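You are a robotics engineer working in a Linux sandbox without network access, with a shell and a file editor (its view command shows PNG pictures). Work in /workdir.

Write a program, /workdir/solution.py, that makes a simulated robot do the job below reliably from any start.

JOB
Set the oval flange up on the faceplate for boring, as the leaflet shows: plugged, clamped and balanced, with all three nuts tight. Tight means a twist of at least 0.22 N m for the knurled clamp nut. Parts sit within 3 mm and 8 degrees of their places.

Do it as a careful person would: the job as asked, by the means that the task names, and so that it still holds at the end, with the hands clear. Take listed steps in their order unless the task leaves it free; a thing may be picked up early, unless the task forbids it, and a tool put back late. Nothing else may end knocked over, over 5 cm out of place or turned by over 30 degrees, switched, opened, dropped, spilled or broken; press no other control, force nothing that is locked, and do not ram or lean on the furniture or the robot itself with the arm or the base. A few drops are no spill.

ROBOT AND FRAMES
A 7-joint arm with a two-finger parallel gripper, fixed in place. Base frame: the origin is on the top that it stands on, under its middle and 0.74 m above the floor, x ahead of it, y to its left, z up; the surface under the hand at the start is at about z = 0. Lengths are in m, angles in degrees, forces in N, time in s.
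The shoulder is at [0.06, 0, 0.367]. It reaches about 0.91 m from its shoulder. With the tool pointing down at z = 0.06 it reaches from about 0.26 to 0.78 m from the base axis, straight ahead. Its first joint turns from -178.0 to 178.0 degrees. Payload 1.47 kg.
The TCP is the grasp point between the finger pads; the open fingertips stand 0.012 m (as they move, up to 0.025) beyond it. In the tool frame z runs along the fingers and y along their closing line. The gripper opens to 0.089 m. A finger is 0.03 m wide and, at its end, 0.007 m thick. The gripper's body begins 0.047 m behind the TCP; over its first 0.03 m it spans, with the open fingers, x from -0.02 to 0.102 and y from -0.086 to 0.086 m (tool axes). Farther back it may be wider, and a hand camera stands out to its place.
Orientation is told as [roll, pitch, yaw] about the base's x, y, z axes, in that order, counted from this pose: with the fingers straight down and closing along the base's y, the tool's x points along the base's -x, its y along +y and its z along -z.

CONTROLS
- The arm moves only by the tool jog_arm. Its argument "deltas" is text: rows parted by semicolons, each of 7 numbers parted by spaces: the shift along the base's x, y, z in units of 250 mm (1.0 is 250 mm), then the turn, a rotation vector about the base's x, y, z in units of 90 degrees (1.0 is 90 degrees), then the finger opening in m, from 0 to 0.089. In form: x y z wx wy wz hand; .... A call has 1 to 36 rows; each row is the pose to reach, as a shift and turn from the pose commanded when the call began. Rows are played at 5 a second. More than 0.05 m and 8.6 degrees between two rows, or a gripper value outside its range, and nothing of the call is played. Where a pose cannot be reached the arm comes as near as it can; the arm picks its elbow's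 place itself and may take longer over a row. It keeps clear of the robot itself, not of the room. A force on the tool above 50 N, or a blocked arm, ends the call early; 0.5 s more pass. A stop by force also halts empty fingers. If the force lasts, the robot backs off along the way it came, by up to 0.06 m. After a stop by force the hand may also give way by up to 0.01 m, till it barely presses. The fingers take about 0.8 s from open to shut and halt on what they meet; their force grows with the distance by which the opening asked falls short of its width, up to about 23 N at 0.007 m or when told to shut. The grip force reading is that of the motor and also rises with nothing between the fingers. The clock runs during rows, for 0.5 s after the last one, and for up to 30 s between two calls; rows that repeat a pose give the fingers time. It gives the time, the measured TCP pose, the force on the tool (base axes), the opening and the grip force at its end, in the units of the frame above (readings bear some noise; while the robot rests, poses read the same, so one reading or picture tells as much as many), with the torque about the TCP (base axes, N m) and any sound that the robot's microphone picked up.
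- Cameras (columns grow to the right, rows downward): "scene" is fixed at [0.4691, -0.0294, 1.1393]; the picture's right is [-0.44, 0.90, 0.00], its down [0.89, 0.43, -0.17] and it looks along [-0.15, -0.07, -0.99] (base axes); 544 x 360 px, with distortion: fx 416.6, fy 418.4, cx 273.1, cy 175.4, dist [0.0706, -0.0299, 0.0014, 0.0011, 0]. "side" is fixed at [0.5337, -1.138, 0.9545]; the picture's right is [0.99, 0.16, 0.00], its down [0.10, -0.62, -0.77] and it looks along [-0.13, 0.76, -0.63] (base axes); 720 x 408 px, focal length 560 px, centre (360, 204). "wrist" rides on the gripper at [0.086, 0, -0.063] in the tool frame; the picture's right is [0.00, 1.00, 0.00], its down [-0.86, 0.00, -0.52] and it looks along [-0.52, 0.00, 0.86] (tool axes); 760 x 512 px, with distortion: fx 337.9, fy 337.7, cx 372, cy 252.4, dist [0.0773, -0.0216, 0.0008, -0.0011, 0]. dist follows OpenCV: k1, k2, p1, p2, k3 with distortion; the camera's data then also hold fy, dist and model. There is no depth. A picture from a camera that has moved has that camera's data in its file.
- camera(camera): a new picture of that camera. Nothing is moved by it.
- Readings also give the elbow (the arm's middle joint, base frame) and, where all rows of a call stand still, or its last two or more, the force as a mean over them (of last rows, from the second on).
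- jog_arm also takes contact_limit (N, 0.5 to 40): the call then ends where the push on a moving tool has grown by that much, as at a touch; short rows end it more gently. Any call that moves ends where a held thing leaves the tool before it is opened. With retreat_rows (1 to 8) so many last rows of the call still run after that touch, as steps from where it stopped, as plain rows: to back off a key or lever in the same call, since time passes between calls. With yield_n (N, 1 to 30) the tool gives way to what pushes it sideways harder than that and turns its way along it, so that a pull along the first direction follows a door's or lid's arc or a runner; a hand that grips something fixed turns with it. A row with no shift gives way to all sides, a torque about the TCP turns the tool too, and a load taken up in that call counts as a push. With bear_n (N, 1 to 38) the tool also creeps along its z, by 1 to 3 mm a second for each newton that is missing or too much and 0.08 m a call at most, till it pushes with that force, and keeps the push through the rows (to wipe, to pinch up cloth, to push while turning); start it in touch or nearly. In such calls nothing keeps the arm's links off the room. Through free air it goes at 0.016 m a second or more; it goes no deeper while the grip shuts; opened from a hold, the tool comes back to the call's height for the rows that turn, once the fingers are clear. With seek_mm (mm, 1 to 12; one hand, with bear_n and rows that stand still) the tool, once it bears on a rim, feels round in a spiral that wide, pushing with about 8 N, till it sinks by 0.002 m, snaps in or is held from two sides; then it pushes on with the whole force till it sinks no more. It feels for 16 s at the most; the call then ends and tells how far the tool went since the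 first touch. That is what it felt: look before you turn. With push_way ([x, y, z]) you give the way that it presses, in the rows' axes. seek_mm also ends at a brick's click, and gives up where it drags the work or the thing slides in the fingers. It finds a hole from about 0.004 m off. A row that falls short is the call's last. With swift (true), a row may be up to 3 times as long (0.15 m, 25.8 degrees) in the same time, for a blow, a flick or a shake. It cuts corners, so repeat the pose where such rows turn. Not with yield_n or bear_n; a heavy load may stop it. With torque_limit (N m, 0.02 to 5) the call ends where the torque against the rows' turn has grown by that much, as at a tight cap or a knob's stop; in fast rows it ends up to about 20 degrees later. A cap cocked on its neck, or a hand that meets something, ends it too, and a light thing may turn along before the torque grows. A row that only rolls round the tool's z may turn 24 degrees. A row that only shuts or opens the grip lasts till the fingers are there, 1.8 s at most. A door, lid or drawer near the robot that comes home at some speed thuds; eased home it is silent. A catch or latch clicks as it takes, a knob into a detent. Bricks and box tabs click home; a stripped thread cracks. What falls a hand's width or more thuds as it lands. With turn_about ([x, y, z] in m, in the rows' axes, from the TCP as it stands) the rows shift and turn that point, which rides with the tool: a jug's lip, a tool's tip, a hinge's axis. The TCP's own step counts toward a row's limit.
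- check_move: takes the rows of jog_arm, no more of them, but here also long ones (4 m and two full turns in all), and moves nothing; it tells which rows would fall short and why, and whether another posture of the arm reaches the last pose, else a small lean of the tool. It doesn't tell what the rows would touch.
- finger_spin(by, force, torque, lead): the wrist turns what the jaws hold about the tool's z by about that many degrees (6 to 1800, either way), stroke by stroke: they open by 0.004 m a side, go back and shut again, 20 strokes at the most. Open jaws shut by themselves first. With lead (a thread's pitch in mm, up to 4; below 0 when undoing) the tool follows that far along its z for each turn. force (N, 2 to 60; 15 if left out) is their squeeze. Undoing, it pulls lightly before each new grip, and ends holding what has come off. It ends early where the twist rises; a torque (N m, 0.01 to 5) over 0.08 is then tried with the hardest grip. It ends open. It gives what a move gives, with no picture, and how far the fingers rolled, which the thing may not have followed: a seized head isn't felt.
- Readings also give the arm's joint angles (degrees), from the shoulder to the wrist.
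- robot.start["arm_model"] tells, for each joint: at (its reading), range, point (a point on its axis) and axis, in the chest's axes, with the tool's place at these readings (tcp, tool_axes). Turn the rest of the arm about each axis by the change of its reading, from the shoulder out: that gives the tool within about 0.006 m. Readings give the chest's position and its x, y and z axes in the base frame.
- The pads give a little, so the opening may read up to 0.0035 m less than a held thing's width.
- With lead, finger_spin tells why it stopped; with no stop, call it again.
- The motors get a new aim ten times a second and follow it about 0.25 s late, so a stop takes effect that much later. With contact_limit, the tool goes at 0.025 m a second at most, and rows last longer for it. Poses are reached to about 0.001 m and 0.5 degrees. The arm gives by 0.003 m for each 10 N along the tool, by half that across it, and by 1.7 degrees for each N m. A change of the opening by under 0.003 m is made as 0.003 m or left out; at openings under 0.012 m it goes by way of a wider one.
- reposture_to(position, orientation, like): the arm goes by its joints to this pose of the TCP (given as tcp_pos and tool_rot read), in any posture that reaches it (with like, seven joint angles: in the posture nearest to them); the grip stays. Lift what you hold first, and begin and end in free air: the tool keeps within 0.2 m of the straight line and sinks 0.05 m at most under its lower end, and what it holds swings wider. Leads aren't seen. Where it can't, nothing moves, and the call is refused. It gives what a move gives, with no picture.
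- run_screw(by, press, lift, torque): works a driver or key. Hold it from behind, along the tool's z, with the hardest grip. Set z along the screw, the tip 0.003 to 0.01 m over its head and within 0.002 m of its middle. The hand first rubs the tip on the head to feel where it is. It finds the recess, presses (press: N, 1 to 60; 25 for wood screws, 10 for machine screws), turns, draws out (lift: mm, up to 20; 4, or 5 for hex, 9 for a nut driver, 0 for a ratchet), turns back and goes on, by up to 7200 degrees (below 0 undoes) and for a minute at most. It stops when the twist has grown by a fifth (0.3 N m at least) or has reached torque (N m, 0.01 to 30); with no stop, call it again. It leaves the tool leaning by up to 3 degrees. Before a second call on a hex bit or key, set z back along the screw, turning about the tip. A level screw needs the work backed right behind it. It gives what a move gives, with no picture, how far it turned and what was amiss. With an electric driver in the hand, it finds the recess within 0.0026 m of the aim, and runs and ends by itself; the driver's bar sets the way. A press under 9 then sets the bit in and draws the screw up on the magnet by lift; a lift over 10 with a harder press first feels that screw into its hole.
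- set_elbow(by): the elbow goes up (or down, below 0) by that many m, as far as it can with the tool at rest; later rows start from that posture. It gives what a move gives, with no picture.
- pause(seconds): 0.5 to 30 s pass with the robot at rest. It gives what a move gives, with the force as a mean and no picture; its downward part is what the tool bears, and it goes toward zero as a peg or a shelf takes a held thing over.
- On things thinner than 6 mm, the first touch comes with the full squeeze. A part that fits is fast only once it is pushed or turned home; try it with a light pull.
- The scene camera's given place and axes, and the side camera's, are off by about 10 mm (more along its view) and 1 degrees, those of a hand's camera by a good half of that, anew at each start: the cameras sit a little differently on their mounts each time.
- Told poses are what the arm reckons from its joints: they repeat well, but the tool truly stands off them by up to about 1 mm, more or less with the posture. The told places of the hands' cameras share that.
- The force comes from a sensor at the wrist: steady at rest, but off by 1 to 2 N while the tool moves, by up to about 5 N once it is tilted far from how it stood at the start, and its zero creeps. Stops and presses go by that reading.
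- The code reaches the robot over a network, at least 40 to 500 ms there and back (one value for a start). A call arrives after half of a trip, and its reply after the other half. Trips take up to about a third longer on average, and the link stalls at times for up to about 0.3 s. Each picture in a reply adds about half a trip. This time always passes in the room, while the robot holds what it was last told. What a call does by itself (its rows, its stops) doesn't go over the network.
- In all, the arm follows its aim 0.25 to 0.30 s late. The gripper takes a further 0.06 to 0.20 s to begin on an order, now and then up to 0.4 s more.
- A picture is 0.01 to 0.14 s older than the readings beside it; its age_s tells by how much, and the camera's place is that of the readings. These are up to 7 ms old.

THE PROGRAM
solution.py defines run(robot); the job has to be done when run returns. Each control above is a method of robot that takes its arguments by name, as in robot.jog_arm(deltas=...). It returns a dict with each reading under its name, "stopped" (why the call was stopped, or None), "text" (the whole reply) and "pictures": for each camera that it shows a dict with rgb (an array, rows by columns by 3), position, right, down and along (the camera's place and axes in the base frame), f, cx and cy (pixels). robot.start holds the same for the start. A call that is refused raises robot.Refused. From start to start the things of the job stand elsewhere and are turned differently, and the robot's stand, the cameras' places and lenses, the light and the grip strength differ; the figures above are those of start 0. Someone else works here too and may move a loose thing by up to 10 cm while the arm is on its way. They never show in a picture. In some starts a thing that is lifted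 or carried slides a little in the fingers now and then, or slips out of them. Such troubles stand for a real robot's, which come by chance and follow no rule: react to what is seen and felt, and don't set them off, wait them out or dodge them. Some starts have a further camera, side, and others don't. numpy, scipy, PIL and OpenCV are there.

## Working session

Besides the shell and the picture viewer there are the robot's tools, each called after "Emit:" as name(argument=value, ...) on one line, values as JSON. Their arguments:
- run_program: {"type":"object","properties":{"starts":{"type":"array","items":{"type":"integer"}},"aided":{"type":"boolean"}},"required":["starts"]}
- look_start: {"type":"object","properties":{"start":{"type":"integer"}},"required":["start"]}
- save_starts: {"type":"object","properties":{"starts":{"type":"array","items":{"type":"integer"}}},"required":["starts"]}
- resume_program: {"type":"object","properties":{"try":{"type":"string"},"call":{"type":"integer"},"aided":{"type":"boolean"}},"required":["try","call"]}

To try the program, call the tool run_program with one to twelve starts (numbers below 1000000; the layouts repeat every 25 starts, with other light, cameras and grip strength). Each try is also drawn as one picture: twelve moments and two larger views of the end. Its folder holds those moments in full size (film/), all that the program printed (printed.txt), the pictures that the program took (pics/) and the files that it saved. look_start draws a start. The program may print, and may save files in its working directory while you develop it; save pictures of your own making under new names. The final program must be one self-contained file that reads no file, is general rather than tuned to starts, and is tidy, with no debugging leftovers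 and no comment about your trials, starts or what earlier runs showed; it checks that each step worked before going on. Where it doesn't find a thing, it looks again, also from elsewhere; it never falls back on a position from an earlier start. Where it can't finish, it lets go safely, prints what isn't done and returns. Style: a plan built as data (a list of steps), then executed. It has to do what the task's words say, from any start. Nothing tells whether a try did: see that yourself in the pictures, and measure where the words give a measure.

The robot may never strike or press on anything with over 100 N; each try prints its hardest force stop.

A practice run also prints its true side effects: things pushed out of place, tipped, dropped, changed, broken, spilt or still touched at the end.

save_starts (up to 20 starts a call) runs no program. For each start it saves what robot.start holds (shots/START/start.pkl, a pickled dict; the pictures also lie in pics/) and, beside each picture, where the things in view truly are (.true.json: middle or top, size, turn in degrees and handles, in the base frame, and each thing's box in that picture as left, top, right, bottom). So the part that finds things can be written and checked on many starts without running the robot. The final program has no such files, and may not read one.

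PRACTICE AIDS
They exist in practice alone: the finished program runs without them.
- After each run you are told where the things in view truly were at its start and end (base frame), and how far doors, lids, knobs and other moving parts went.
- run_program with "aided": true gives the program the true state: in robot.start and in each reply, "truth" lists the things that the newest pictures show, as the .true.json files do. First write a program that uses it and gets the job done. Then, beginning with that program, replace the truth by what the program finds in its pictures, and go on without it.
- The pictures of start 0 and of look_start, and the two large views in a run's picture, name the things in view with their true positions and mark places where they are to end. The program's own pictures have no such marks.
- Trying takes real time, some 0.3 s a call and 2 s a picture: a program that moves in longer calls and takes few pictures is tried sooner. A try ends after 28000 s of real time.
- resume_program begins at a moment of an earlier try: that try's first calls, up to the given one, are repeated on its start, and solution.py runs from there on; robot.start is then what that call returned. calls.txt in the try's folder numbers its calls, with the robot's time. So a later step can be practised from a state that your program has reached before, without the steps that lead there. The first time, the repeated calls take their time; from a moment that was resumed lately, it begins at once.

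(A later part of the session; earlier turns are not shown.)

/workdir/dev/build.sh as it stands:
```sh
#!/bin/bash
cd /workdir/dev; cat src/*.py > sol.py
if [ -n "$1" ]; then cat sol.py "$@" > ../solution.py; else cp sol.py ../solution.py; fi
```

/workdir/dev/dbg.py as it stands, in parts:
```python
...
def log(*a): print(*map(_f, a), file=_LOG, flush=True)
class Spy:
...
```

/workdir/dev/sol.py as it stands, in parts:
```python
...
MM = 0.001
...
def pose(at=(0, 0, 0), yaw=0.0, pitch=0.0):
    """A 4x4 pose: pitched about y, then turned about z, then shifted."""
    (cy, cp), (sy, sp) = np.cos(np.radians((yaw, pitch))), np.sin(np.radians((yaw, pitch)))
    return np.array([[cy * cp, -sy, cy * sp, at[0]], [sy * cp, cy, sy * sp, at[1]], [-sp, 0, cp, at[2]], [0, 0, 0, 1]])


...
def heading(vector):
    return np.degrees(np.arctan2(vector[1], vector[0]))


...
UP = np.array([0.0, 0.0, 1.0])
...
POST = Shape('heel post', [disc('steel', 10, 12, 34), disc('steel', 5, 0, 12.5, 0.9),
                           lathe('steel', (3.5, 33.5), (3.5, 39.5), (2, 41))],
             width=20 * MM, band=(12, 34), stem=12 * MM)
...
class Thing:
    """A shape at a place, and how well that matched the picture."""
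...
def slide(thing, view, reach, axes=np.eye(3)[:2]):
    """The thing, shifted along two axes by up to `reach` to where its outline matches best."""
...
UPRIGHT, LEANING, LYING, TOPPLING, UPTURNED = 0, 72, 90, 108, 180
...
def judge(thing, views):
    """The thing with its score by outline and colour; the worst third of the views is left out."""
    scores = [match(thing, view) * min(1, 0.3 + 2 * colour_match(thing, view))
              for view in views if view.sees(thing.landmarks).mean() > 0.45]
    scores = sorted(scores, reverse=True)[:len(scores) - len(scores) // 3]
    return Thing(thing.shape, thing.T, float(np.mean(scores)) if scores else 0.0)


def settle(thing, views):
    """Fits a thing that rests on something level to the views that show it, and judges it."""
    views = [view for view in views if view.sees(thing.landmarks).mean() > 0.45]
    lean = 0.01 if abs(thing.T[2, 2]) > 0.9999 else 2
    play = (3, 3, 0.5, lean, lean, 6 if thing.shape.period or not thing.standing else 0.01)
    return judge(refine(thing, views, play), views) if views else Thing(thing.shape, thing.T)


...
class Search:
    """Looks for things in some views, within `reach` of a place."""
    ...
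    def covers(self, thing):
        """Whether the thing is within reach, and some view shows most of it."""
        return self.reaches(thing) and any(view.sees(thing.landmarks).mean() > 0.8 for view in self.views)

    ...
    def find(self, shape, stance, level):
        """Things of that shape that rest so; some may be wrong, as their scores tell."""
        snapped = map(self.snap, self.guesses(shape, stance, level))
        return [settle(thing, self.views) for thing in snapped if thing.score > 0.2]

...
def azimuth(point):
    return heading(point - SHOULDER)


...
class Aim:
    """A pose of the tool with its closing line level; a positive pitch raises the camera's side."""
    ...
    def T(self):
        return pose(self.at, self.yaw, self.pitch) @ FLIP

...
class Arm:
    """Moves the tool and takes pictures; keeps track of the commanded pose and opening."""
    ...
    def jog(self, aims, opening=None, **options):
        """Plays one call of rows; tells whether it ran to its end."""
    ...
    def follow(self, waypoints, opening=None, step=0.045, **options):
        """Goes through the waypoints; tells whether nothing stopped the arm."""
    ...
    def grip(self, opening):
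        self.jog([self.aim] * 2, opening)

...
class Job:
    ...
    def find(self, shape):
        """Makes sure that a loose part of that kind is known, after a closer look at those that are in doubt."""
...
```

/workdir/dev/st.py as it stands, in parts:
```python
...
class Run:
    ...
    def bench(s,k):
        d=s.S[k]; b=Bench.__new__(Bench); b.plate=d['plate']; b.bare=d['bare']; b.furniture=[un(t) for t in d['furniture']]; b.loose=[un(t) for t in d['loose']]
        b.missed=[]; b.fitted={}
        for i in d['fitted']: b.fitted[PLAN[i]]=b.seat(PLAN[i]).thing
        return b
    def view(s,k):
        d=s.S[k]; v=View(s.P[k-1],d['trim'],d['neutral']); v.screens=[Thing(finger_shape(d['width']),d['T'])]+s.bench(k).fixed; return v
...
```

View /workdir/pics/m2.png

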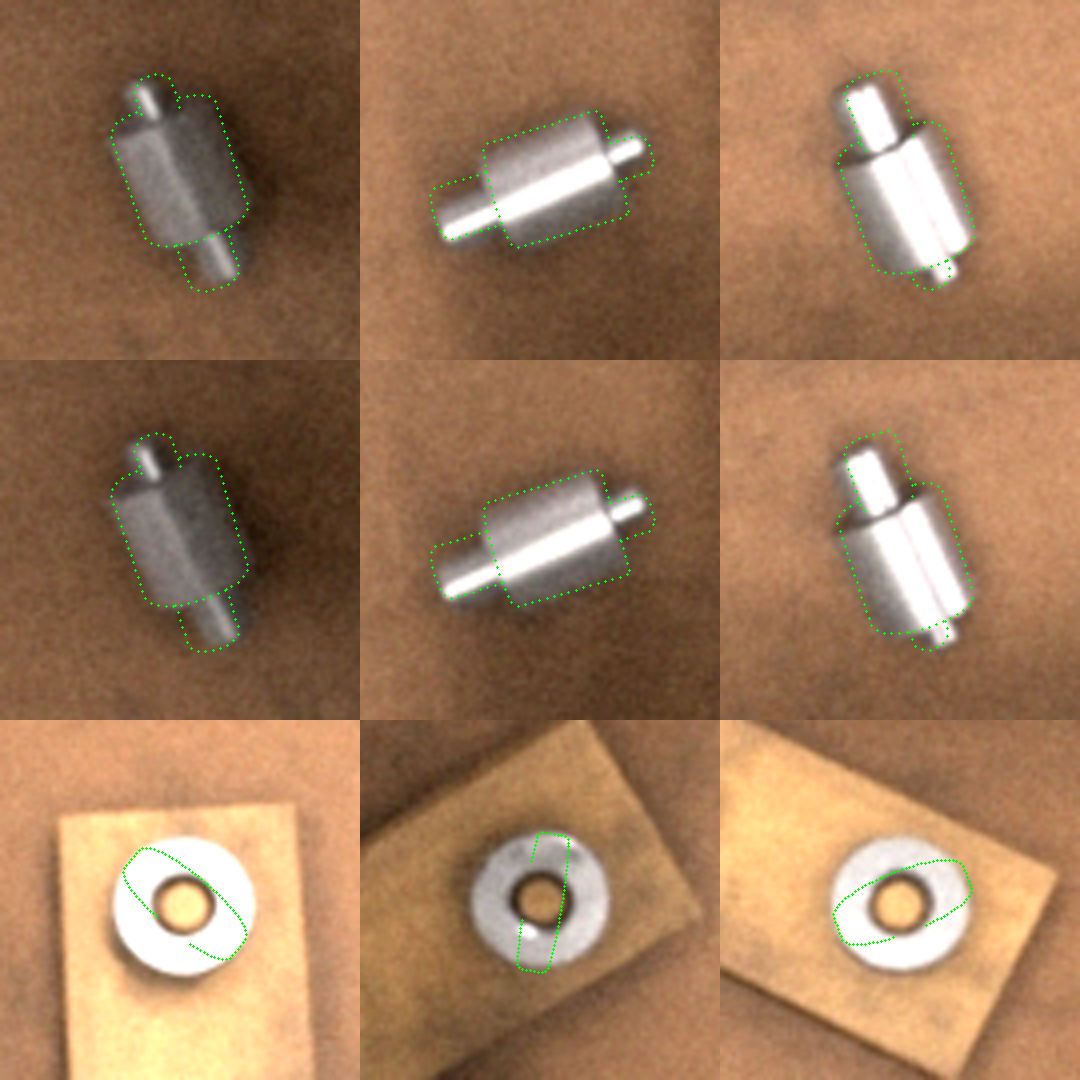

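```bash
cd /workdir/dev; cat > v1.py <<'E'
from st import *
R=Run('032_start507')
b=R.bench(47); post=[t for t in b.loose if t.shape is POST][0]
for ks in ((44,45,46),(47,48,49),(121,122,123)):
    V=[R.view(k) for k in ks]
    print(ks)
    for d in range(-6,25,3):
        g=Thing(POST,pose(post.middle,d)@pose(-post.middle)@post.T)
        s=[slide(g,v,.007) for v in V]
        t=settle(g,V)
        print(d,[round(x.score,2) for x in s],[round(judge(x,V).score,2) for x in s],'settled',round(t.score,2),round(heading(t.T[:3,2]),1),(t.middle*1000).round(1))
    S=Search(V,post.middle,.2)
    print([(round(t.score,2),round(heading(t.T[:3,2]),1)) for t in S.find(POST,LYING,0)])
E
python v1.py
```

```text
(44, 45, 46)
-6 [0.31, 0.33, 0.37] [0.31, 0.29, 0.25] settled 0.42 -125.0 [ 343.4 -349.1    9.7]
-3 [0.37, 0.36, 0.42] [0.35, 0.32, 0.36] settled 0.44 -124.4 [ 343.6 -349.1    9.7]
0 [0.44, 0.4, 0.48] [0.45, 0.41, 0.41] settled 0.45 -124.0 [ 343.6 -349.1    9.7]
3 [0.49, 0.48, 0.56] [0.51, 0.51, 0.52] settled 0.46 -123.5 [ 343.6 -349.1    9.6]
6 [0.56, 0.55, 0.61] [0.58, 0.58, 0.58] settled 0.6 -115.9 [ 343.  -348.5    9.6]
9 [0.58, 0.57, 0.59] [0.59, 0.58, 0.59] settled 0.59 -115.5 [ 343.  -348.5    9.6]
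12 [0.53, 0.52, 0.56] [0.53, 0.52, 0.53] settled 0.6 -115.1 [ 343.  -348.5    9.6]
15 [0.44, 0.44, 0.49] [0.44, 0.43, 0.44] settled 0.6 -115.0 [ 343.  -348.5    9.6]
18 [0.36, 0.37, 0.43] [0.34, 0.35, 0.34] settled 0.54 -112.0 [ 343.1 -348.6    9.7]
21 [0.29, 0.33, 0.41] [0.3, 0.3, 0.32] settled 0.28 -104.3 [ 343.2 -349.2    9.7]
24 [0.25, 0.29, 0.36] [0.27, 0.27, 0.27] settled 0.19 -99.8 [ 343.4 -349.5    9.8]
[(0.6, np.float64(-116.2))]
(47, 48, 49)
-6 [0.27, 0.28, 0.37] [0.26, 0.27, 0.22] settled 0.39 -124.6 [ 343.4 -349.2    9.8]
-3 [0.32, 0.33, 0.41] [0.32, 0.31, 0.31] settled 0.41 -123.6 [ 343.6 -349.2    9.8]
0 [0.39, 0.4, 0.47] [0.39, 0.41, 0.36] settled 0.42 -123.4 [ 343.6 -349.2    9.8]
3 [0.45, 0.5, 0.54] [0.49, 0.49, 0.49] settled 0.59 -116.7 [ 342.8 -348.8    9.8]
6 [0.54, 0.55, 0.6] [0.57, 0.53, 0.57] settled 0.59 -116.1 [ 342.9 -348.7    9.9]
9 [0.55, 0.57, 0.6] [0.57, 0.55, 0.57] settled 0.59 -115.8 [ 342.9 -348.7    9.9]
12 [0.51, 0.51, 0.54] [0.52, 0.49, 0.52] settled 0.59 -115.6 [ 342.9 -348.7    9.8]
15 [0.41, 0.44, 0.48] [0.43, 0.41, 0.4] settled 0.59 -115.0 [ 342.9 -348.7    9.9]
18 [0.33, 0.37, 0.43] [0.34, 0.34, 0.34] settled 0.55 -112.5 [ 343.  -348.8    9.8]
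21 [0.31, 0.33, 0.38] [0.3, 0.3, 0.29] settled 0.36 -106.5 [ 342.9 -348.9    9.8]
24 [0.25, 0.29, 0.35] [0.25, 0.26, 0.25] settled 0.21 -99.8 [ 343.4 -349.4    9.8]
[(0.43, np.float64(-123.3))]
(121, 122, 123)
-6 [0.37, 0.35, 0.39] [0.36, 0.36, 0.35] settled 0.36 -129.4 [ 343.2 -348.5    9.9]
-3 [0.43, 0.4, 0.45] [0.43, 0.42, 0.39] settled 0.4 -125.6 [ 344.  -349.2    9.9]
0 [0.51, 0.49, 0.57] [0.51, 0.48, 0.52] settled 0.56 -120.6 [ 343.8 -348.9    9.8]
3 [0.52, 0.57, 0.63] [0.52, 0.61, 0.61] settled 0.67 -116.9 [ 343.3 -348.8    9.8]
6 [0.57, 0.65, 0.68] [0.66, 0.66, 0.62] settled 0.67 -116.6 [ 343.2 -348.8    9.8]
9 [0.57, 0.63, 0.67] [0.64, 0.64, 0.61] settled 0.67 -116.2 [ 343.2 -348.8    9.8]
12 [0.52, 0.59, 0.62] [0.6, 0.6, 0.56] settled 0.66 -115.4 [ 343.2 -348.7    9.8]
15 [0.44, 0.5, 0.56] [0.47, 0.52, 0.51] settled 0.63 -113.6 [ 343.2 -348.8    9.9]
18 [0.37, 0.45, 0.49] [0.35, 0.45, 0.45] settled 0.59 -111.6 [ 343.4 -348.9    9.9]
21 [0.3, 0.41, 0.42] [0.3, 0.41, 0.39] settled 0.53 -109.3 [ 343.5 -349.     9.8]
24 [0.29, 0.34, 0.4] [0.3, 0.33, 0.33] settled 0.36 -103.8 [ 343.7 -349.2    9.8]
[(0.5, np.float64(-123.8))]
```

```bash
cd /workdir/dev; F=../runs/032_start505/log.txt; L=$(grep -n "do weight washer" $F | cut -d: -f1); sed -n "$L,\$p" $F | grep -v check_move | sed 's/joints allow a turn about the tool.s z of: \[[^]]*\]//' | cut -c1-330 | grep -v "jog [0-9]*  t" | head -70
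```

```text
> do weight washer = None  cpu3
> choose first clamp nut = Grasp(1.9 nut([-45.0 -467.0 9.1] z[0.0, -0.0, 1.0] y0 s0.82) Aim([-45.0 -467.0 29.3] y80 tw183 p0.0) o42)  cpu4
  # 312 pic 74
> recognise nut([-45.0 -467.0 9.1] z[0.0, -0.0, 1.0] y0 s0.82) = nut([-44.5 -466.6 9.3] z[-0.0, -0.0, 1.0] y-0 s0.94)  
  # 313 jog 3 {'contact_limit': 5} t617 [-45.4 -466.5 29.2] F [-0.2 0.4 0.4] w42.0 q -122 38 17 123 -27 22 17 Tz0.00 
> fetch first clamp nut = None nut([-0.0 0.0 20.2] z[0.0, -0.0, -1.0] y-100 s0.00) cpu4
  # 318 pic 75
> measure_hold  = None nut([-0.0 0.2 19.6] z[0.0, -0.0, -1.0] y-100 s0.81) 
> line_up seat = Aim([269.4 -339.9 111.6] y75 tw133 p0.2) 0.0mm  
  # 319 jog 3 {'contact_limit': 6} t627 [269.4 -340.1 121.0] F [-0.3 -0.2 -0.3] w29.7 q -98 14 37 143 -20 26 62 Tz0.02  | stopped in row 2: the force on the tool changed by as much as was asked; the commanded pose now lies on the row's line, as far along as the tool got
> lower Aim([269.4 -339.9 111.6] y75 tw133 p0.2) 0.0mm 6 = 9.4mm  
  # 320 pic 76
> measure_hold  = None nut([0.0 0.2 19.1] z[0.01, -0.0, -1.0] y-100 s0.84) 
> is_over seat = True  
  # 321 fin 1 {'by': 1800, 'lead': 1.5, 'torque': 0.35} t691 [269.2 -339.7 115.9] F [0.1 0.2 0.1] w44.8 q -20 15 -36 143 21 26 132 Tz0.01 mean force: [-0.04, 0.21, 0.12] | fingers rolled: 1000.0 | strokes: 7
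  # 322 fin 1 {'by': 1800, 'lead': 1.5, 'torque': 0.35} t753 [269.5 -339.2 111.5] F [0.1 0.1 -0.1] w44.8 q 4 25 -57 142 44 31 166 Tz0.00 mean force: [0.07, 0.23, 0.05] | fingers rolled: 950.0 | strokes: 6
  # 323 fin 1 {'by': 1800, 'lead': 1.5, 'torque': 0.35} t816 [269.7 -338.7 109.3] F [0.0 0.2 0.1] w44.8 q -23 16 -32 144 21 24 32 Tz0.00 mean force: [0.07, 0.2, 0.03] | fingers rolled: 363.0 | strokes: 7 | stopped: it turns too hard, or the strokes slip, at about 0.28 N m
  # 324 fin 1 {'by': 1800, 'lead': 1.5, 'torque': 0.35} t877 [268.8 -339.2 109.4] F [0.2 0.1 0.2] w44.8 q 8 29 -61 141 50 34 159 Tz0.00 mean force: [0.27, -0.05, -0.07] | fingers rolled: 870.0 | strokes: 6
  # 325 fin 1 {'by': 1800, 'lead': 1.5, 'torque': 0.35} t945 [268.8 -337.9 108.7] F [0.3 0.1 -0.1] w44.8 q 8 29 -61 141 50 33 158 Tz0.00 mean force: [0.28, 0.16, -0.15] | fingers rolled: 900.0 | strokes: 6
  # 326 fin 1 {'by': 1800, 'lead': 1.5, 'torque': 0.35} t1015 [269.2 -339.3 108.8] F [0.3 -0.1 0.0] w44.8 q 5 27 -58 142 48 31 134 Tz0.01 mean force: [0.3, -0.01, -0.09] | fingers rolled: 695.0 | strokes: 6
  # 327 fin 1 {'by': 1800, 'lead': 1.5, 'torque': 0.35} t1087 [269.9 -339.8 109.2] F [0.4 0.3 -0.4] w44.8 q 9 30 -62 141 53 33 161 Tz0.00 mean force: [0.18, 0.03, -0.1] | fingers rolled: 930.0 | strokes: 6
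  # 328 jog 16 {'contact_limit': 10} t1091 [270.0 -340.2 110.5] F [0.2 0.1 -0.4] w39.5 q -14 18 -42 142 28 27 53 Tz0.00 
  # 329 jog 14 {'contact_limit': 10} t1095 [270.0 -339.7 111.8] F [0.1 0.3 0.0] w39.5 q -32 14 -24 143 14 24 -37 Tz0.00 
> screw_down first clamp nut = None  
  # 334 jog 3 {'contact_limit': 15} t1112 [269.6 -339.7 171.4] F [0.4 -0.3 -0.3] w35.7 q -18 4 -40 143 4 34 24 Tz-0.01 
  # 335 pic 77
> inspect 1 off [-0.1 -0.5 0.7] tilt0 s0.92
> check first clamp nut = True  
> do first clamp nut = None  cpu6
> choose second clamp nut = Grasp(2.7 nut([29.3 -223.3 9.1] z[-0.0, -0.0, 1.0] y-0 s0.90) Aim([28.1 -230.0 31.0] y80 tw178 p-20.0) o42)  cpu8
  # 339 pic 78
> recognise nut([29.3 -223.3 9.1] z[-0.0, -0.0, 1.0] y-0 s0.90) = nut([29.6 -223.5 9.3] z[-0.0, -0.0, 1.0] y-0 s0.92)  
  # 340 jog 3 {'contact_limit': 5} t1129 [28.3 -230.3 30.9] F [0.0 0.3 -0.7] w41.6 q -53 26 -36 155 39 30 -26 Tz-0.02 
> fetch second clamp nut = None nut([1.0 -0.0 23.0] z[-0.34, 0.0, -0.94] y-99 s0.00) cpu8
> line_up seat = None  
  # 345 pic 79
> measure_hold  = None nut([0.9 0.2 22.7] z[-0.34, 0.0, -0.94] y-99 s0.74) 
> line_up seatB = Aim([70.9 -459.7 30.6] y77 tw165 p-20.0) 0.0mm  
  # 346 jog 4 {'contact_limit': 4} t1140 [70.3 -458.8 30.8] F [0.2 0.2 -0.1] w30.1 q -58 50 -35 106 38 58 -12 Tz0.01  | stopped in row 4: the force on the tool changed by as much as was asked; the commanded pose now lies on the row's line, as far along as the tool got
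> lower Aim([70.9 -459.7 30.6] y77 tw165 p-20.0) 0.0mm 4 = 0.2mm  
  # 348 jog 3 {'contact_limit': 15} t1145 [65.3 -479.3 87.5] F [0.5 0.4 -0.8] w36.0 q -58 46 -38 103 33 65 -10 Tz0.01 
  # 351 pic 80
  # 354 pic 81
  # 357 pic 82
> update  = None nut94 nut80 lacking [] 
> search [72.3 -452.9 0.0] = None  
> put_down = None  
> choose second clamp nut = Grasp(2.0 nut([71.6 -452.4 9.1] z[0.0, -0.0, 1.0] y0 s0.94) Aim([71.6 -452.4 29.3] y90 tw179 p0.0) o42)  
  # 361 pic 83
> recognise nut([71.6 -452.4 9.1] z[0.0, -0.0, 1.0] y0 s0.94) = nut([71.7 -452.4 9.3] z[0.0, -0.0, 1.0] y0 s0.93)  
  # 362 jog 3 {'contact_limit': 5} t1168 [72.1 -452.3 29.4] F [0.1 0.3 -0.1] w41.6 q -50 42 -34 126 53 28 -36 Tz0.01 
> fetch second clamp nut = None nut([-0.0 0.0 20.2] z[0.0, -0.0, -1.0] y-90 s0.00) 
  # 367 pic 84
> measure_hold  = None nut([0.2 0.1 19.6] z[0.01, 0.0, -1.0] y-90 s0.83) 
> line_up seat = Aim([181.7 -339.5 111.6] y90 tw160 p0.4) 0.0mm  
  # 368 jog 3 {'contact_limit': 6} t1177 [181.6 -340.0 120.4] F [0.7 -2.1 -2.5] w29.7 q -5 13 -61 151 27 24 0 Tz0.00  | stopped in row 2: the force on the tool changed by as much as was asked; the commanded pose now lies on the row's line, as far along as the tool got
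> lower Aim([181.7 -339.5 111.6] y90 tw160 p0.4) 0.0mm 6 = 8.8mm  
  # 369 pic 85
> measure_hold  = None nut([0.0 0.2 18.6] z[0.01, 0.0, -1.0] y-90 s0.85) 
> is_over seat = True  
  # 370 fin 1 {'by': 1800, 'lead': 1.5, 'torque': 0.35} t1242 [181.5 -338.9 115.5] F [0.3 0.0 -0.3] w44.8 q 13 37 -76 146 61 42 157 Tz0.00 mean force: [0.14, 0.23, -0.34] | fingers rolled: 1080.0 | strokes: 7
  # 371 fin 1 {'by': 1800, 'lead': 1.5, 'torque': 0.35} t1304 [181.4 -339.9 111.4] F [0.5 -0.2 -0.3] w44.8 q 9 34 -73 146 59 39 158 Tz0.00 mean force: [0.18, -0.03, -0.19] | fingers rolled: 900.0 | strokes: 6
  # 372 fin 1 {'by': 1800, 'lead': 1.5, 'torque': 0.35} t1365 [181.4 -339.4 110.1] F [0.1 0.0 -0.2] w44.8 q 6 27 -69 148 52 33 130 Tz0.00 mean force: [0.14, 0.04, -0.43] | fingers rolled: 506.0 | strokes: 7
  # 373 fin 1 {'by': 1800, 'lead': 1.5, 'torque': 0.35} t1391 [181.2 -339.9 109.7] F [0.4 0.0 -0.5] w44.8 q -14 14 -52 150 29 24 43 Tz0.01 mean force: [0.18, -0.01, -0.39] | fingers rolled: 69.0 | strokes: 3 | stopped: the twist at the wrist rose to the torque asked for
> screw_down second clamp nut = None  
  # 375 jog 3 {'contact_limit': 15} t1396 [181.2 -339.7 170.0] F [0.0 0.2 -0.4] w35.7 q -7 -8 -65 150 -13 34 73 Tz0.00 
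  # 376 pic 86
> inspect 1 off [-0.3 -0.4 0.5] tilt0 s0.91
> check second clamp nut = True  
> do second clamp nut = None  cpu11
```

```bash
cd /workdir/dev; F=../runs/032_start505/log.txt; grep -E "# 33[0-3] " $F | cut -c1-200; L=$(grep -n "do second clamp nut" $F | cut -d: -f1); sed -n "$L,\$p" $F | grep " fin \|jog 36" | sed 's/joints allow a turn about the tool.s z of: \[[^]]*\]//' | cut -c1-330; echo; F=../runs/032_start506/log.txt;  grep " fin \|jog 36\|screw_down" $F | sed 's/joints allow a turn about the tool.s z of: \[[^]]*\]//; s/{.*}//; s/mean force: [^|]*|//' | cut -c1-230
```

```text
  # 330 jog 2  t1096 [269.9 -339.7 111.7] F [0.2 -0.6 -0.3] w29.7 q -32 14 -24 143 14 24 -37 Tz0.00 mean force: [0.17, -0.06, 0.08] | joints allow a turn about the tool's z of: [250.0, -150.0]
  # 331 jog 36  t1105 [269.3 -339.5 110.4] F [-1.6 0.5 -0.2] w30.1 q -23 16 -33 143 21 25 12 Tz0.11 joints allow a turn about the tool's z of: [190.0, -250.0]
  # 332 jog 2  t1108 [269.8 -340.1 111.8] F [0.4 -0.3 0.1] w39.5 q -22 16 -33 143 20 25 12 Tz0.00 mean force: [-0.23, 0.13, -2.28] | joints allow a turn about the tool's z of: [190.0, -250.0]
  # 333 jog 2  t1109 [269.8 -339.9 111.6] F [0.2 -0.1 -0.2] w35.7 q -22 16 -33 143 20 25 12 Tz0.00 mean force: [0.3, -0.19, -0.18] | joints allow a turn about the tool's z of: [190.0, -250.0]
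  # 412 fin 1 {'by': 1800, 'lead': 1.5, 'torque': 0.35} t1531 [225.1 -227.5 112.5] F [-0.1 0.1 -0.2] w44.8 q -40 -4 -15 167 -6 18 150 Tz-0.01 mean force: [0.03, 0.12, -0.37] | fingers rolled: 1010.0 | strokes: 7
  # 413 fin 1 {'by': 1800, 'lead': 1.5, 'torque': 0.35} t1593 [225.3 -227.9 107.9] F [0.1 0.1 -0.4] w44.8 q -39 -3 -16 166 -3 17 149 Tz-0.01 mean force: [0.18, 0.15, -0.34] | fingers rolled: 900.0 | strokes: 6
  # 414 fin 1 {'by': 1800, 'lead': 1.5, 'torque': 0.35} t1667 [225.4 -227.5 105.7] F [0.3 0.0 -0.3] w44.8 q -31 -2 -24 166 -2 17 27 Tz0.00 mean force: [0.14, 0.09, -0.21] | fingers rolled: 599.0 | strokes: 8
  # 415 fin 1 {'by': 1800, 'lead': 1.5, 'torque': 0.35} t1738 [224.0 -228.2 104.0] F [0.0 0.3 -0.5] w44.8 q -37 -2 -18 166 -2 16 156 Tz0.00 mean force: [0.51, 0.69, -0.3] | fingers rolled: 850.0 | strokes: 8
  # 416 fin 1 {'by': 1800, 'lead': 1.5, 'torque': 0.35} t1776 [225.5 -227.8 103.9] F [0.0 0.2 -0.6] w44.8 q -30 -2 -25 166 -2 16 12 Tz0.01 mean force: [-0.05, 0.18, -0.51] | fingers rolled: 183.0 | strokes: 4 | stopped: it turns too hard, or the strokes slip, at about 0.33 N m

  # 288 fin 1  t561 [466.2 -85.3 115.9] F [0.4 -1.2 0.0] w44.8 q 112 -25 -127 138 -38 33 171 Tz0.02  fingers rolled: 1010.0 | strokes: 7
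  # 289 fin 1  t624 [466.6 -84.9 111.5] F [0.3 -1.0 0.1] w44.8 q 112 -26 -128 137 -40 34 172 Tz0.02  fingers rolled: 900.0 | strokes: 6
  # 290 fin 1  t662 [466.1 -85.0 110.1] F [0.7 -1.1 0.0] w44.8 q 108 -30 -123 137 -46 35 130 Tz0.02  fingers rolled: 295.0 | strokes: 4 | stopped: it turns too hard, or the strokes slip, at about 0.26 N m
  # 291 fin 1  t734 [466.5 -84.9 106.1] F [0.4 -1.0 0.2] w44.8 q 113 -26 -129 138 -41 31 175 Tz0.02  fingers rolled: 950.0 | strokes: 6
  # 292 fin 1  t780 [467.0 -85.8 108.2] F [0.3 -0.7 -0.1] w66.7 q 100 -37 -116 136 -56 41 63 Tz0.02  fingers rolled: 218.0 | strokes: 4 | stopped: it turns too hard, or the strokes slip, at about 0.29 N m
> screw_down first clamp nut = None  
  # 308 fin 1  t864 [403.4 -147.3 116.4] F [0.6 -0.5 0.3] w44.8 q 99 -15 -127 148 -29 26 168 Tz0.01  fingers rolled: 1040.0 | strokes: 7
  # 309 fin 1  t927 [404.2 -147.4 112.0] F [0.3 -0.3 0.1] w44.8 q 98 -17 -126 147 -32 26 160 Tz0.03  fingers rolled: 890.0 | strokes: 6
  # 310 fin 1  t1000 [404.8 -148.0 108.8] F [0.3 -0.6 0.1] w44.8 q 81 -35 -110 144 -58 39 55 Tz0.02  fingers rolled: 578.0 | strokes: 8 | stopped: it turns too hard, or the strokes slip, at about 0.31 N m
> screw_down second clamp nut = None  
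  # 326 fin 1  t1086 [355.4 -37.0 107.4] F [0.4 -0.8 0.2] w44.8 q 13 -1 -21 164 -2 16 150 Tz0.02  fingers rolled: 1010.0 | strokes: 7
  # 327 fin 1  t1148 [355.8 -36.6 102.8] F [0.7 -0.5 0.5] w44.8 q 2 1 -9 164 1 16 148 Tz0.02  fingers rolled: 900.0 | strokes: 6
  # 328 fin 1  t1186 [355.3 -37.1 100.5] F [0.5 -0.7 0.3] w44.8 q 1 1 -8 164 0 15 126 Tz0.01  fingers rolled: 320.0 | strokes: 4 | stopped: it turns too hard, or the strokes slip, at about 0.24 N m
  # 329 fin 1  t1255 [355.9 -35.9 99.6] F [0.4 -0.1 0.3] w44.8 q 2 2 -9 164 1 14 154 Tz0.01  fingers rolled: 930.0 | strokes: 6
  # 330 fin 1  t1294 [356.3 -37.1 98.9] F [0.0 0.1 0.6] w44.8 q -4 2 -3 164 0 14 16 Tz0.00  fingers rolled: 182.0 | strokes: 4 | stopped: it turns too hard, or the strokes slip, at about 0.24 N m
  # 333 jog 36  t1306 [356.6 -37.3 107.7] F [0.2 -0.6 0.3] w30.0 q -5 -0 -2 164 -0 17 27 Tz0.13 
  # 337 jog 36  t1319 [356.2 -37.1 106.6] F [2.9 -1.1 -5.9] w30.0 q -5 -0 -2 164 -0 17 27 Tz0.17 
  # 341 jog 36  t1334 [356.5 -37.6 107.7] F [0.0 -0.7 0.5] w30.0 q -5 -0 -2 164 -1 17 27 Tz0.19 
  # 345 jog 36  t1346 [356.4 -37.5 107.8] F [-0.3 -0.4 0.6] w30.0 q -5 -0 -2 164 -0 17 27 Tz0.15 
  # 349 jog 36  t1359 [356.5 -37.4 108.0] F [0.4 -0.9 0.5] w30.0 q -5 -0 -2 164 -0 17 27 Tz0.18 
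> screw_down weight nut = None  
```

```bash
cd /workdir/dev; ls ../runs | sed -n '/^02[2-9]/p;/^030/p' | tr '\n' ' '; for r in 030_start24 031_start149 031_start219 031_start245 031_start296 031_start322 031_start373 031_start400 031_start426; do echo $r; grep " fin .*stopped\|jog 36" ../runs/$r/log.txt | sed 's/joints allow a turn about the tool.s z of: \[[^]]*\]//; s/{.*}//; s/mean force: [^|]*|//; s/it turns too hard, or the strokes slip, at about/SLIP/; s/the twist at the wrist rose to the torque asked for/ROSE/; s/ q [-0-9 ]*Tz/ Tz/' | cut -c1-150; done; cat exp8.py
```

```text
022_start24 023_start24 024_start24 025_start24 026_start24 027_start24 028_start24 029_start24 030_start24 030_start24
  # 5 jog 36  t831 [429.8 -50.7 112.4] F [-0.3 -0.5 -0.1] w30.0 Tz0.22 
  # 9 jog 36  t844 [430.4 -51.1 111.7] F [0.0 -0.3 -0.3] w30.0 Tz0.18 
  # 13 jog 36  t857 [431.1 -51.5 110.7] F [1.3 -4.1 -0.4] w29.5 Tz0.27 
  # 17 jog 36  t870 [430.0 -50.8 111.7] F [0.0 -0.6 -0.5] w29.5 Tz0.20 
  # 21 jog 36  t883 [430.3 -51.1 111.7] F [-0.6 -0.6 -0.3] w29.5 Tz0.19 
  # 34 fin 1  t1145 [429.5 -50.8 127.6] F [-0.4 -0.2 -0.9] w29.5 Tz0.00 fingers rolled: -540.0 | strokes: 4 | stopped: it has come off its thread and 
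  # 45 fin 1  t1346 [429.8 -50.4 109.1] F [-0.4 -0.1 -0.2] w44.9 Tz-0.02  fingers rolled: 362.0 | strokes: 7 | stopped: SLIP 0.27 N m
  # 46 fin 1  t1420 [429.9 -51.0 108.4] F [-0.4 -0.3 0.0] w44.9 Tz-0.01  fingers rolled: 513.0 | strokes: 10 | stopped: SLIP 0.25 N m
  # 49 jog 36  t1433 [430.3 -50.9 111.7] F [0.3 -0.7 0.2] w29.5 Tz0.21 
  # 53 jog 36  t1446 [430.0 -50.8 111.7] F [-0.4 -0.4 0.0] w29.5 Tz0.21 
031_start149
  # 286 fin 1  t765 [431.2 -50.1 108.6] F [-0.1 0.0 -0.4] w44.7 Tz0.02  fingers rolled: 182.0 | strokes: 5 | stopped: ROSE
  # 311 fin 1  t964 [368.4 -112.0 112.5] F [0.9 0.0 -0.5] w45.3 Tz0.00  fingers rolled: 260.0 | strokes: 4 | stopped: SLIP 0.32 N m
  # 351 fin 1  t1225 [320.1 -1.6 105.5] F [0.4 0.3 -0.4] w44.7 Tz0.00  fingers rolled: 568.0 | strokes: 8 | stopped: ROSE
031_start219
  # 363 fin 1  t886 [395.1 57.0 107.7] F [-0.1 0.1 -0.3] w44.9 Tz0.01  fingers rolled: 568.0 | strokes: 8 | stopped: SLIP 0.27 N m
  # 364 fin 1  t918 [395.5 57.3 107.4] F [0.5 1.0 1.5] w44.9 Tz0.00  fingers rolled: 210.0 | strokes: 4 | stopped: SLIP 0.32 N m
  # 382 fin 1  t1113 [334.3 -5.5 109.6] F [0.3 0.4 -0.2] w44.9 Tz0.01  fingers rolled: 363.0 | strokes: 5 | stopped: ROSE
  # 400 fin 1  t1300 [285.4 105.8 105.0] F [0.0 0.2 -0.2] w44.9 Tz0.00  fingers rolled: 320.0 | strokes: 4 | stopped: SLIP 0.32 N m
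031_start245
  # 322 fin 1  t764 [537.2 -157.2 108.5] F [-0.2 -0.5 -0.7] w44.9 Tz0.01  fingers rolled: 314.0 | strokes: 7 | stopped: ROSE
  # 341 fin 1  t1031 [475.1 -217.8 113.6] F [-0.2 -0.6 -0.8] w45.1 Tz0.01  fingers rolled: 560.0 | strokes: 5 | stopped: ROSE
  # 359 fin 1  t1238 [426.5 -108.3 109.6] F [-0.2 -0.2 -1.5] w45.1 Tz0.00  fingers rolled: 389.0 | strokes: 7 | stopped: SLIP 0.31 N m
031_start296
  # 293 fin 1  t735 [537.1 -156.4 109.3] F [-0.3 0.2 -0.6] w44.7 Tz0.01  fingers rolled: 388.0 | strokes: 7 | stopped: SLIP 0.25 N m
  # 294 fin 1  t764 [537.0 -156.4 108.2] F [-0.3 0.4 -0.5] w44.7 Tz0.00  fingers rolled: 159.0 | strokes: 4 | stopped: SLIP 0.25 N m
  # 297 jog 36  t775 [537.0 -156.4 111.9] F [-0.1 -0.1 -0.5] w29.9 Tz0.20 
  # 301 jog 36  t789 [536.9 -156.3 112.1] F [0.0 0.1 -0.5] w29.6 Tz0.18 
  # 305 jog 36  t802 [536.8 -156.1 112.2] F [-0.4 0.1 -0.3] w29.6 Tz0.17 
  # 309 jog 36  t815 [536.8 -156.3 111.7] F [-0.3 0.2 -0.6] w29.6 Tz0.16 
  # 328 fin 1  t1003 [474.7 -217.3 110.3] F [-0.4 0.4 -0.4] w44.7 Tz0.00  fingers rolled: 260.0 | strokes: 4 | stopped: SLIP 0.28 N m
  # 330 fin 1  t1124 [474.8 -218.5 106.8] F [-0.1 -0.8 1.0] w44.7 Tz-0.03  fingers rolled: 363.0 | strokes: 7 | stopped: SLIP 0.27 N m
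  # 333 jog 36  t1136 [474.8 -218.7 110.3] F [1.2 -0.3 -0.5] w29.6 Tz0.13 
  # 352 fin 1  t1327 [426.2 -107.8 105.6] F [-0.3 0.2 -0.6] w44.7 Tz0.00  fingers rolled: 296.0 | strokes: 4 | stopped: SLIP 0.24 N m
  # 355 fin 1  t1501 [425.8 -107.8 99.3] F [-0.2 0.0 -0.8] w44.7 Tz0.00  fingers rolled: 302.0 | strokes: 7 | stopped: SLIP 0.27 N m
  # 358 jog 36  t1512 [426.3 -108.3 107.7] F [-0.3 -0.3 -0.3] w29.9 Tz0.13 
  # 362 jog 36  t1525 [426.3 -108.2 107.6] F [-0.2 -0.1 -0.7] w29.9 Tz0.12 
031_start322
  # 294 fin 1  t780 [466.1 -84.9 112.7] F [-0.2 -0.5 -0.2] w45.2 Tz0.01  fingers rolled: 182.0 | strokes: 4 | stopped: SLIP 0.30 N m
  # 312 fin 1  t967 [404.3 -146.8 117.6] F [0.1 0.0 -0.4] w45.2 Tz0.01  fingers rolled: 208.0 | strokes: 4 | stopped: SLIP 0.30 N m
  # 352 fin 1  t1222 [356.3 -36.9 105.9] F [-0.1 -0.3 -0.5] w44.9 Tz0.02  fingers rolled: 551.0 | strokes: 8 | stopped: SLIP 0.29 N m
031_start373
  # 281 fin 1  t749 [464.7 -15.1 112.0] F [-0.3 0.1 -0.3] w45.3 Tz-0.01  fingers rolled: 254.0 | strokes: 5 | stopped: ROSE
  # 299 fin 1  t939 [403.0 -76.6 109.5] F [0.1 0.1 -0.7] w44.7 Tz-0.01  fingers rolled: 260.0 | strokes: 4 | stopped: SLIP 0.33 N m
  # 317 fin 1  t1128 [354.7 33.1 105.4] F [-0.1 -0.1 -1.2] w44.4 Tz-0.02  fingers rolled: 285.0 | strokes: 4 | stopped: SLIP 0.31 N m
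031_start400
  # 364 fin 1  t790 [466.2 -85.3 109.7] F [0.6 0.2 0.2] w44.9 Tz0.00  fingers rolled: 260.0 | strokes: 4 | stopped: ROSE
  # 382 fin 1  t968 [404.1 -147.7 109.3] F [0.8 0.1 0.1] w44.9 Tz0.01  fingers rolled: 244.0 | strokes: 4 | stopped: SLIP 0.31 N m
  # 400 fin 1  t1162 [355.8 -37.2 108.3] F [0.7 0.5 0.1] w45.1 Tz0.01  fingers rolled: 388.0 | strokes: 5 | stopped: SLIP 0.30 N m
031_start426
  # 370 fin 1  t980 [572.3 -119.6 113.4] F [0.2 0.6 0.0] w45.2 Tz0.04  fingers rolled: 594.0 | strokes: 8 | stopped: SLIP 0.31 N m
  # 429 fin 1  t1313 [510.4 -182.9 109.6] F [0.1 0.3 0.1] w44.5 Tz0.05  fingers rolled: 104.0 | strokes: 4 | stopped: ROSE
  # 471 fin 1  t1645 [461.6 -72.2 105.9] F [0.1 0.4 0.5] w44.9 Tz0.04  fingers rolled: 402.0 | strokes: 8 | stopped: ROSE

def run(robot):
    r = Spy(robot); arm = Arm(r)
    def truth():
        t = robot.camera(camera='wrist').get('truth')
        return [x['yaw'] for x in t if 'nut' in x['name']][0]
    at = np.array([0.4305, -0.0505, 0.110])
    yaw0 = azimuth(at) + 100
    y0 = truth()
    for rep in range(5):
        arm.follow([Aim(at, yaw0)], 0.040)
        arm.grip(0.0)
        for k in range(3):
            arm.jog([Aim(at, yaw0 + 36 * k + i) for i in range(1, 37)])
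            y = truth(); log('@ undo', arm.reading['torque'][2], y)
            if abs(wrap(y - y0)) > 60: break
        if abs(wrap(y - y0)) > 60: break
        arm.grip(0.04)
    else:
        return
    y1 = arm.aim.yaw
    for k in range(1, 22):
        arm.jog([Aim(at, y1 - 4 * (k - 1) - 2 * i) for i in range(1, 3)])
        log('@ do', arm.reading['torque'][2], truth())
    arm.grip(0.04)
```

```bash
cd /workdir/dev; for r in 022 023 024 025 026 027 028 029; do echo "== $r"; grep "^@" ../runs/${r}_start24/log.txt | tr '\n' ';' | cut -c1-1500; echo; done
```

```text
== 022
@ start z109.0 yaw55.7 T [20.0 -30.0 10.0] F [-0.2 -0.2 -0.2] w44.9 g 0.000 it turns too hard, or the strokes slip, at about 0.24 N m;@ open z108.6 yaw-152.6 T [30.0 -40.0 10.0] F [-0.4 -0.3 -0.2] w40.1 g 0.100 None;@ shut z108.6 yaw-152.5 T [-20.0 -40.0 10.0] F [-0.1 0.1 -0.2] w29.5 g 20.50 None;@ turn0 z108.6 yaw-158.3 T [0.0 0.0 90.0] F [0.2 -0.3 -0.2] w30.0 g 21.20 None;@ turn1 z108.6 yaw-164.4 T [-10.0 0.0 90.0] F [-0.2 -0.4 -0.1] w29.5 g 20.60 None;@ turn2 z108.6 yaw-170.6 T [50.0 -60.0 140.0] F [0.0 -0.5 -0.1] w30.0 g 20.60 None;@ turn3 z108.6 yaw-176.4 T [80.0 -20.0 150.0] F [-0.4 -0.5 -0.2] w29.5 g 21.00 None;@ turn4 z108.7 yaw177.5 T [40.0 -40.0 200.0] F [-0.5 -0.1 -0.2] w29.5 g 21.10 None;@ long z108.6 yaw137.3 T [80.0 -50.0 80.0] F [-0.6 -0.1 0.3] w29.5 g 20.60 None;@ open z111.8 yaw-152.8 T [-10.0 0.0 0.0] F [-0.1 0.0 -0.4] w40.1 g 0.000 None;@ shut z111.9 yaw-152.8 T [-50.0 -20.0 -30.0] F [0.6 -1.8 -0.3] w30.0 g 21.00 None;@ turn0 z111.9 yaw-158.5 T [20.0 -20.0 100.0] F [2.5 0.4 -0.2] w30.0 g 20.90 None;@ turn1 z112.0 yaw-164.7 T [60.0 10.0 120.0] F [0.3 -0.6 0.0] w29.5 g 21.10 None;@ turn2 z111.9 yaw-170.3 T [10.0 -20.0 190.0] F [-0.1 -0.4 -0.1] w30.0 g 20.90 None;@ turn3 z111.9 yaw-176.4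 T [70.0 -30.0 50.0] F [-0.3 -0.5 -0.2] w30.0 g 20.90 None;@ turn4 z111.9 yaw177.7 T [70.0 -70.0 100.0] F [0.4 -0.5 -0.2] w29.5 g 21.00 None;@ long z111.9 yaw137.5 T [10.0 -30.0 70.0] F [0.2 -1.0 -0.2] w30.0 g 20.70 None;@ open z114.5 yaw-152.6 T [20.0 -20.0 -10.0] F [-0.3 -0.2

== 023
@ start z109.0 yaw55.7 T [20.0 -30.0 10.0] F [-0.2 -0.2 -0.2] w44.9 g 0.000 it turns too hard, or the strokes slip, at about 0.24 N m;@T 16 [{'name': 'knurled clamp nut', 'centre': [0.431, -0.05, 0.092], 'size': [0.03, 0.03, 0.018], 'yaw': -142.0, 'tilt': 0, 'foot_top_z': [0.083, 0.101]}, {'name': 'knurled clamp nut', 'centre': [0.733, -0.16, 0.009], 'size': [0.03, 0.03, 0.018], 'yaw': -58.0, 'tilt': 0, 'foot_top_z': [0.0, 0.018]}];@ open z110.1 yaw-152.8 T [10.0 -40.0 10.0] F [-0.3 -0.2 -0.2] w40.1 g 0.000 None;@T 16 [{'name': 'knurled clamp nut', 'centre': [0.431, -0.05, 0.092], 'size': [0.03, 0.03, 0.018], 'yaw': -142.0, 'tilt': 0, 'foot_top_z': [0.083, 0.101]}, {'name': 'knurled clamp nut', 'centre': [0.733, -0.16, 0.009], 'size': [0.03, 0.03, 0.018], 'yaw': -58.0, 'tilt': 0, 'foot_top_z': [0.0, 0.018]}];@ shut z110.1 yaw-152.8 T [60.0 -80.0 40.0] F [-0.3 -0.8 -0.1] w29.5 g 20.90 None;@ turn0 z110.1 yaw-154.4 T [10.0 -20.0 230.0] F [0.4 -0.6 -0.2] w30.0 g 21.10 None;@ turn1 z110.1 yaw-156.4 T [10.0 -10.0 140.0] F [0.2 -0.4 -0.3] w30.0 g 21.20 None;@ turn2 z110.1 yaw-158.2 T [40.0 -40.0 100.0] F [-0.1 -0.3 0.0] w30.0 g 20.80 None;@ turn3 z110.1 yaw-160.5 T [30.0 -20.0 140.0] F [-0.1 -0.4 -0.1] w30.0 g 21.00 None;@ turn4 z110.1 yaw-162.4 T [70.0 20.0 120.0] F [0.0 -0.5 -0.3] w29.5 g 21.00 None;@ turn5 z110.1 yaw-164.5 T [10.0 -30.0 140.0] F [0.0 -0.3 -0.4] w29.5 g 21.00 None;@ turn6 z110.1 yaw-166.5 T [40.0 -40.0 80.0] F [-0.6 -0.1 0.1] w29.5 g 21.40 None;@ turn7 z110.1 yaw

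== 024
@ [([0.431, -0.05, 0.092], -142.0)];@ plain [16, 12, 11, 14, 14, 20, 18] F 0.68 [0.0 -0.5 -0.3] w30.0 [([0.431, -0.05, 0.092], -143.0)] None;@ dy2 [17, 20, 13, 15, 17, 19, 16] F 4.05 [0.5 4.1 -0.2] w30.0 [([0.431, -0.05, 0.092], -143.0)] None;@ dy4 [12, 13, 13, 17, 20, 18, 16] F 6.95 [-1.3 7.3 -0.3] w30.0 [([0.431, -0.05, 0.092], -144.0)] None;@ top [23, 24, 23, 24, 25, 22, 20] F 31.29 [-7.4 -1.0 29.7] w16.8 [([0.431, -0.05, 0.092], -145.0)] None;

== 025
@ [([0.431, -0.05, 0.092], -142.0)];@ o22 z 126.00 [9, 23, -5, 43] F [-14.6 -0.6 35.7] [-4.4 -6.5 35.6] [-3.3 0.6 5.0] [0.5 -15.1 36.2] w24.7 [([0.431, -0.05, 0.092], -142.0)] None;@ o24 z 125.90 [4, 25, -5, 43] F [-12.7 0.8 36.2] [-2.4 -9.3 32.9] [-2.6 1.2 3.7] [0.7 -14.5 35.5] w26.4 [([0.431, -0.05, 0.092], -142.0)] None;@ o25 z 125.90 [5, 32, -5, 45] F [-13.1 1.1 36.1] [-4.5 -16.2 35.7] [-3.8 1.4 5.9] [-2.3 -15.4 37.2] w29.5 [([0.431, -0.05, 0.092], -142.0)] None;

== 026
@ [([0.431, -0.05, 0.092], -142.0)];@ o14 [15, 22, 33, 36] F [-13.8 -0.3 33.2] [-7.8 -2.1 32.5] [-3.9 -6.8 30.5] [-3.8 -11.9 30.9] w16.1 [437.3 -57.8 126.0] [([0.431, -0.05, 0.092], -143.0)] None;@ o18 [9, 22, 26, 1] F [-14.8 -0.4 36.4] [-6.5 -3.1 32.6] [0.2 -5.2 29.2] [-1.3 0.0 2.8] w18.0 [438.3 -58.8 126.2] [([0.431, -0.05, 0.092], -144.0)] stopped in row 8: the held thing left the tool; the commanded pose is now the measured one;@ o0 [1, 29, 29, 30] F [-16.7 1.9 38.9] [-10.7 -1.7 35.4] [-10.8 -5.6 36.6] [-10.3 -7.4 37.2] w0.0 [434.6 -54.8 125.2] [([0.431, -0.05, 0.092], -144.0)] None;

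== 027
@ undo 10 -0.020 [-141.0];@ undo 20 -0.070 [-141.0];@ undo 30 -0.16 [-140.0];@ undo 40 -0.080 [-139.0];@ undo 50 -0.21 [-138.0];@ undo 60 -0.14 [-137.0];@ do 56 0.100 [-137.0];@ do 52 0.14 [-137.0];@ do 48 0.15 [-137.0];@ do 44 0.16 [-138.0];@ do 40 0.18 [-138.0];@ do 36 0.19 [-138.0];@ do 32 0.13 [-138.0];@ do 28 0.12 [-139.0];@ do 24 0.070 [-139.0];@ do 20 0.17 [-139.0];@ do 16 0.14 [-139.0];@ do 12 0.17 [-139.0];@ do 8 0.18 [-140.0];@ do 4 0.17 [-140.0];@ do 0 0.12 [-140.0];@ do -4 0.13 [-140.0];@ do -8 0.17 [-140.0];@ do -12 0.16 [-141.0];@ do -16 0.14 [-141.0];@ do -20 0.18 [-141.0];@ do -24 0.19 [-141.0];@ do -28 0.17 [-142.0];@ do -32 0.12 [-142.0];@ do -36 0.14 [-142.0];@ do -40 0.18 [-142.0];

== 028
@ undo -0.14 -138.00;@ undo -0.11 -132.00;@ undo -0.020 -99.00;@ undo -0.010 -63.00;@ do 0.010 -67.00;@ do 0.020 -71.00;@ do -0.020 -75.00;@ do 0.040 -79.00;@ do 0.030 -83.00;@ do 0.010 -87.00;@ do 0.040 -91.00;@ do 0.040 -95.00;@ do 0.060 -99.00;@ do 0.070 -103.00;@ do 0.080 -107.00;@ do 0.080 -110.00;@ do 0.100 -114.00;@ do 0.100 -116.00;@ do 0.13 -118.00;@ do 0.12 -120.00;@ do 0.15 -123.00;@ do 0.100 -125.00;@ do 0.15 -127.00;@ do 0.11 -129.00;@ do 0.14 -129.00;

== 029
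```

```bash
cd /workdir/dev
cat > exp10.py <<'E'

def run(robot):
    r = Spy(robot); arm = Arm(r)
    def truth():
        t = robot.camera(camera='wrist').get('truth')
        return [x['yaw'] for x in t if 'nut' in x['name']][0]
    at = np.array([0.4305, -0.0505, 0.110]); az = azimuth(at)
    def stroke(name, tws, z=0, **opt):
        a = at + z * MM * UP
        arm.follow([Aim(a, az + tws[0])], 0.040); arm.grip(0.0)
        try: arm.jog([Aim(a, az + t) for t in tws[1:]], **opt)
        except robot.Refused as e: log('@ refused', e)
        T = arm.reading['torque'][2]
        arm.grip(0.04); log('@', name, T, truth())
    log('@', truth())
    for k in range(3): stroke('slow', np.linspace(207, 153, 36))
    for k in range(3): stroke('mid', np.arange(250, 105, -8.0))
    for k in range(3): stroke('fast', np.arange(250, 105, -23.5))
    for k in range(3): stroke('swift', np.arange(270, 85, -45.0), swift=True)
    for k in range(5): stroke('short', [200 + 3 * k, 192 + 3 * k, 192 + 3 * k])
    for k in range(2): stroke('high', np.arange(250, 105, -8.0), z=8)
    for k in range(2): stroke('fast', np.arange(250, 105, -23.5))
E
./build.sh dbg.py exp10.py
```

```text
(no output)
```

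Emit:
resume_program(try="021_start24", call=270, aided=true)

```text
start 24: the program crashed; ended at 816 s after 1 calls; force stops 0; side effects: none; picture: runs/033_start24/film.png
truly, at the start (base frame, m): oval flange middle [0.335, 0.124, 0.014], turned -61.0 degrees; locating bush middle [0.233, -0.1, 0.011], turned 170.0 degrees; rest button middle [0.219, -0.176, 0.011], turned -8.0 degrees; red locating plug middle [0.378, 0.399, 0.021], turned -25.0 degrees; heel post middle [0.316, 0.26, 0.021], turned -110.0 degrees; blue strap clamp middle [0.195, 0.281, 0.005], turned 126.0 degrees; locating bush middle [0.285, 0.064, 0.011], turned -60.0 degrees; rest button middle [0.41, 0.309, 0.011], turned 40.0 degrees; red locating plug middle [0.199, 0.384, 0.021], turned 118.0 degrees; heel post middle [0.237, 0.19, 0.01], turned 135.0 degrees; blue strap clamp middle [0.059, 0.304, 0.005], turned 126.0 degrees; large balance weight middle [0.543, -0.074, 0.007], turned 71.0 degrees; small balance weight middle [0.552, -0.407, 0.007], turned 28.0 degrees; thick clamp washer middle [0.48, -0.223, 0.023], turned -43.0 degrees; thick clamp washer middle [0.515, -0.256, 0.023], turned -43.0 degrees; thick clamp washer middle [0.55, -0.289, 0.023], turned -43.0 degrees
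truly, at the end (base frame, m): oval flange middle [0.4, -0.081, 0.07], turned -45.0 degrees; locating bush middle [0.428, -0.109, 0.045], turned 165.0 degrees; rest button middle [0.387, -0.093, 0.045], turned 72.0 degrees; red locating plug middle [0.428, -0.109, 0.067], turned -155.0 degrees; heel post middle [0.452, -0.029, 0.055], turned -116.0 degrees; blue strap clamp middle [0.436, -0.045, 0.073], turned -46.0 degrees; locating bush middle [0.371, -0.053, 0.045], turned -61.0 degrees; rest button middle [0.412, -0.069, 0.045], turned 30.0 degrees; red locating plug middle [0.372, -0.053, 0.067], turned 17.0 degrees; heel post middle [0.347, -0.133, 0.055], turned 115.0 degrees; blue strap clamp middle [0.364, -0.117, 0.073], turned 135.0 degrees; large balance weight middle [0.32, -0.002, 0.053], turned 66.0 degrees; small balance weight middle [0.32, -0.002, 0.067], turned 22.0 degrees; thick clamp washer middle [0.368, -0.113, 0.081], turned 32.0 degrees; thick clamp washer middle [0.32, -0.001, 0.077], turned -43.0 degrees; thick clamp washer middle [0.431, -0.051, 0.08], turned 28.0 degrees
Traceback (most recent call last):
  File "solution.py", line 2137, in run
    log('@', truth())
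             ~~~~~^^
  File "solution.py", line 2128, in truth
    return [x['yaw'] for x in t if 'nut' in x['name']][0]
           ~~~~~~~~~~~~~~~~~~~~~~~~~~~~~~~~~~~~~~~~~~~^^^
IndexError: list index out of range
```

```bash
cd /workdir/dev; grep "^@" ../runs/033_start24/log.txt | tr '\n' ';'
```

```text
(no output)
```

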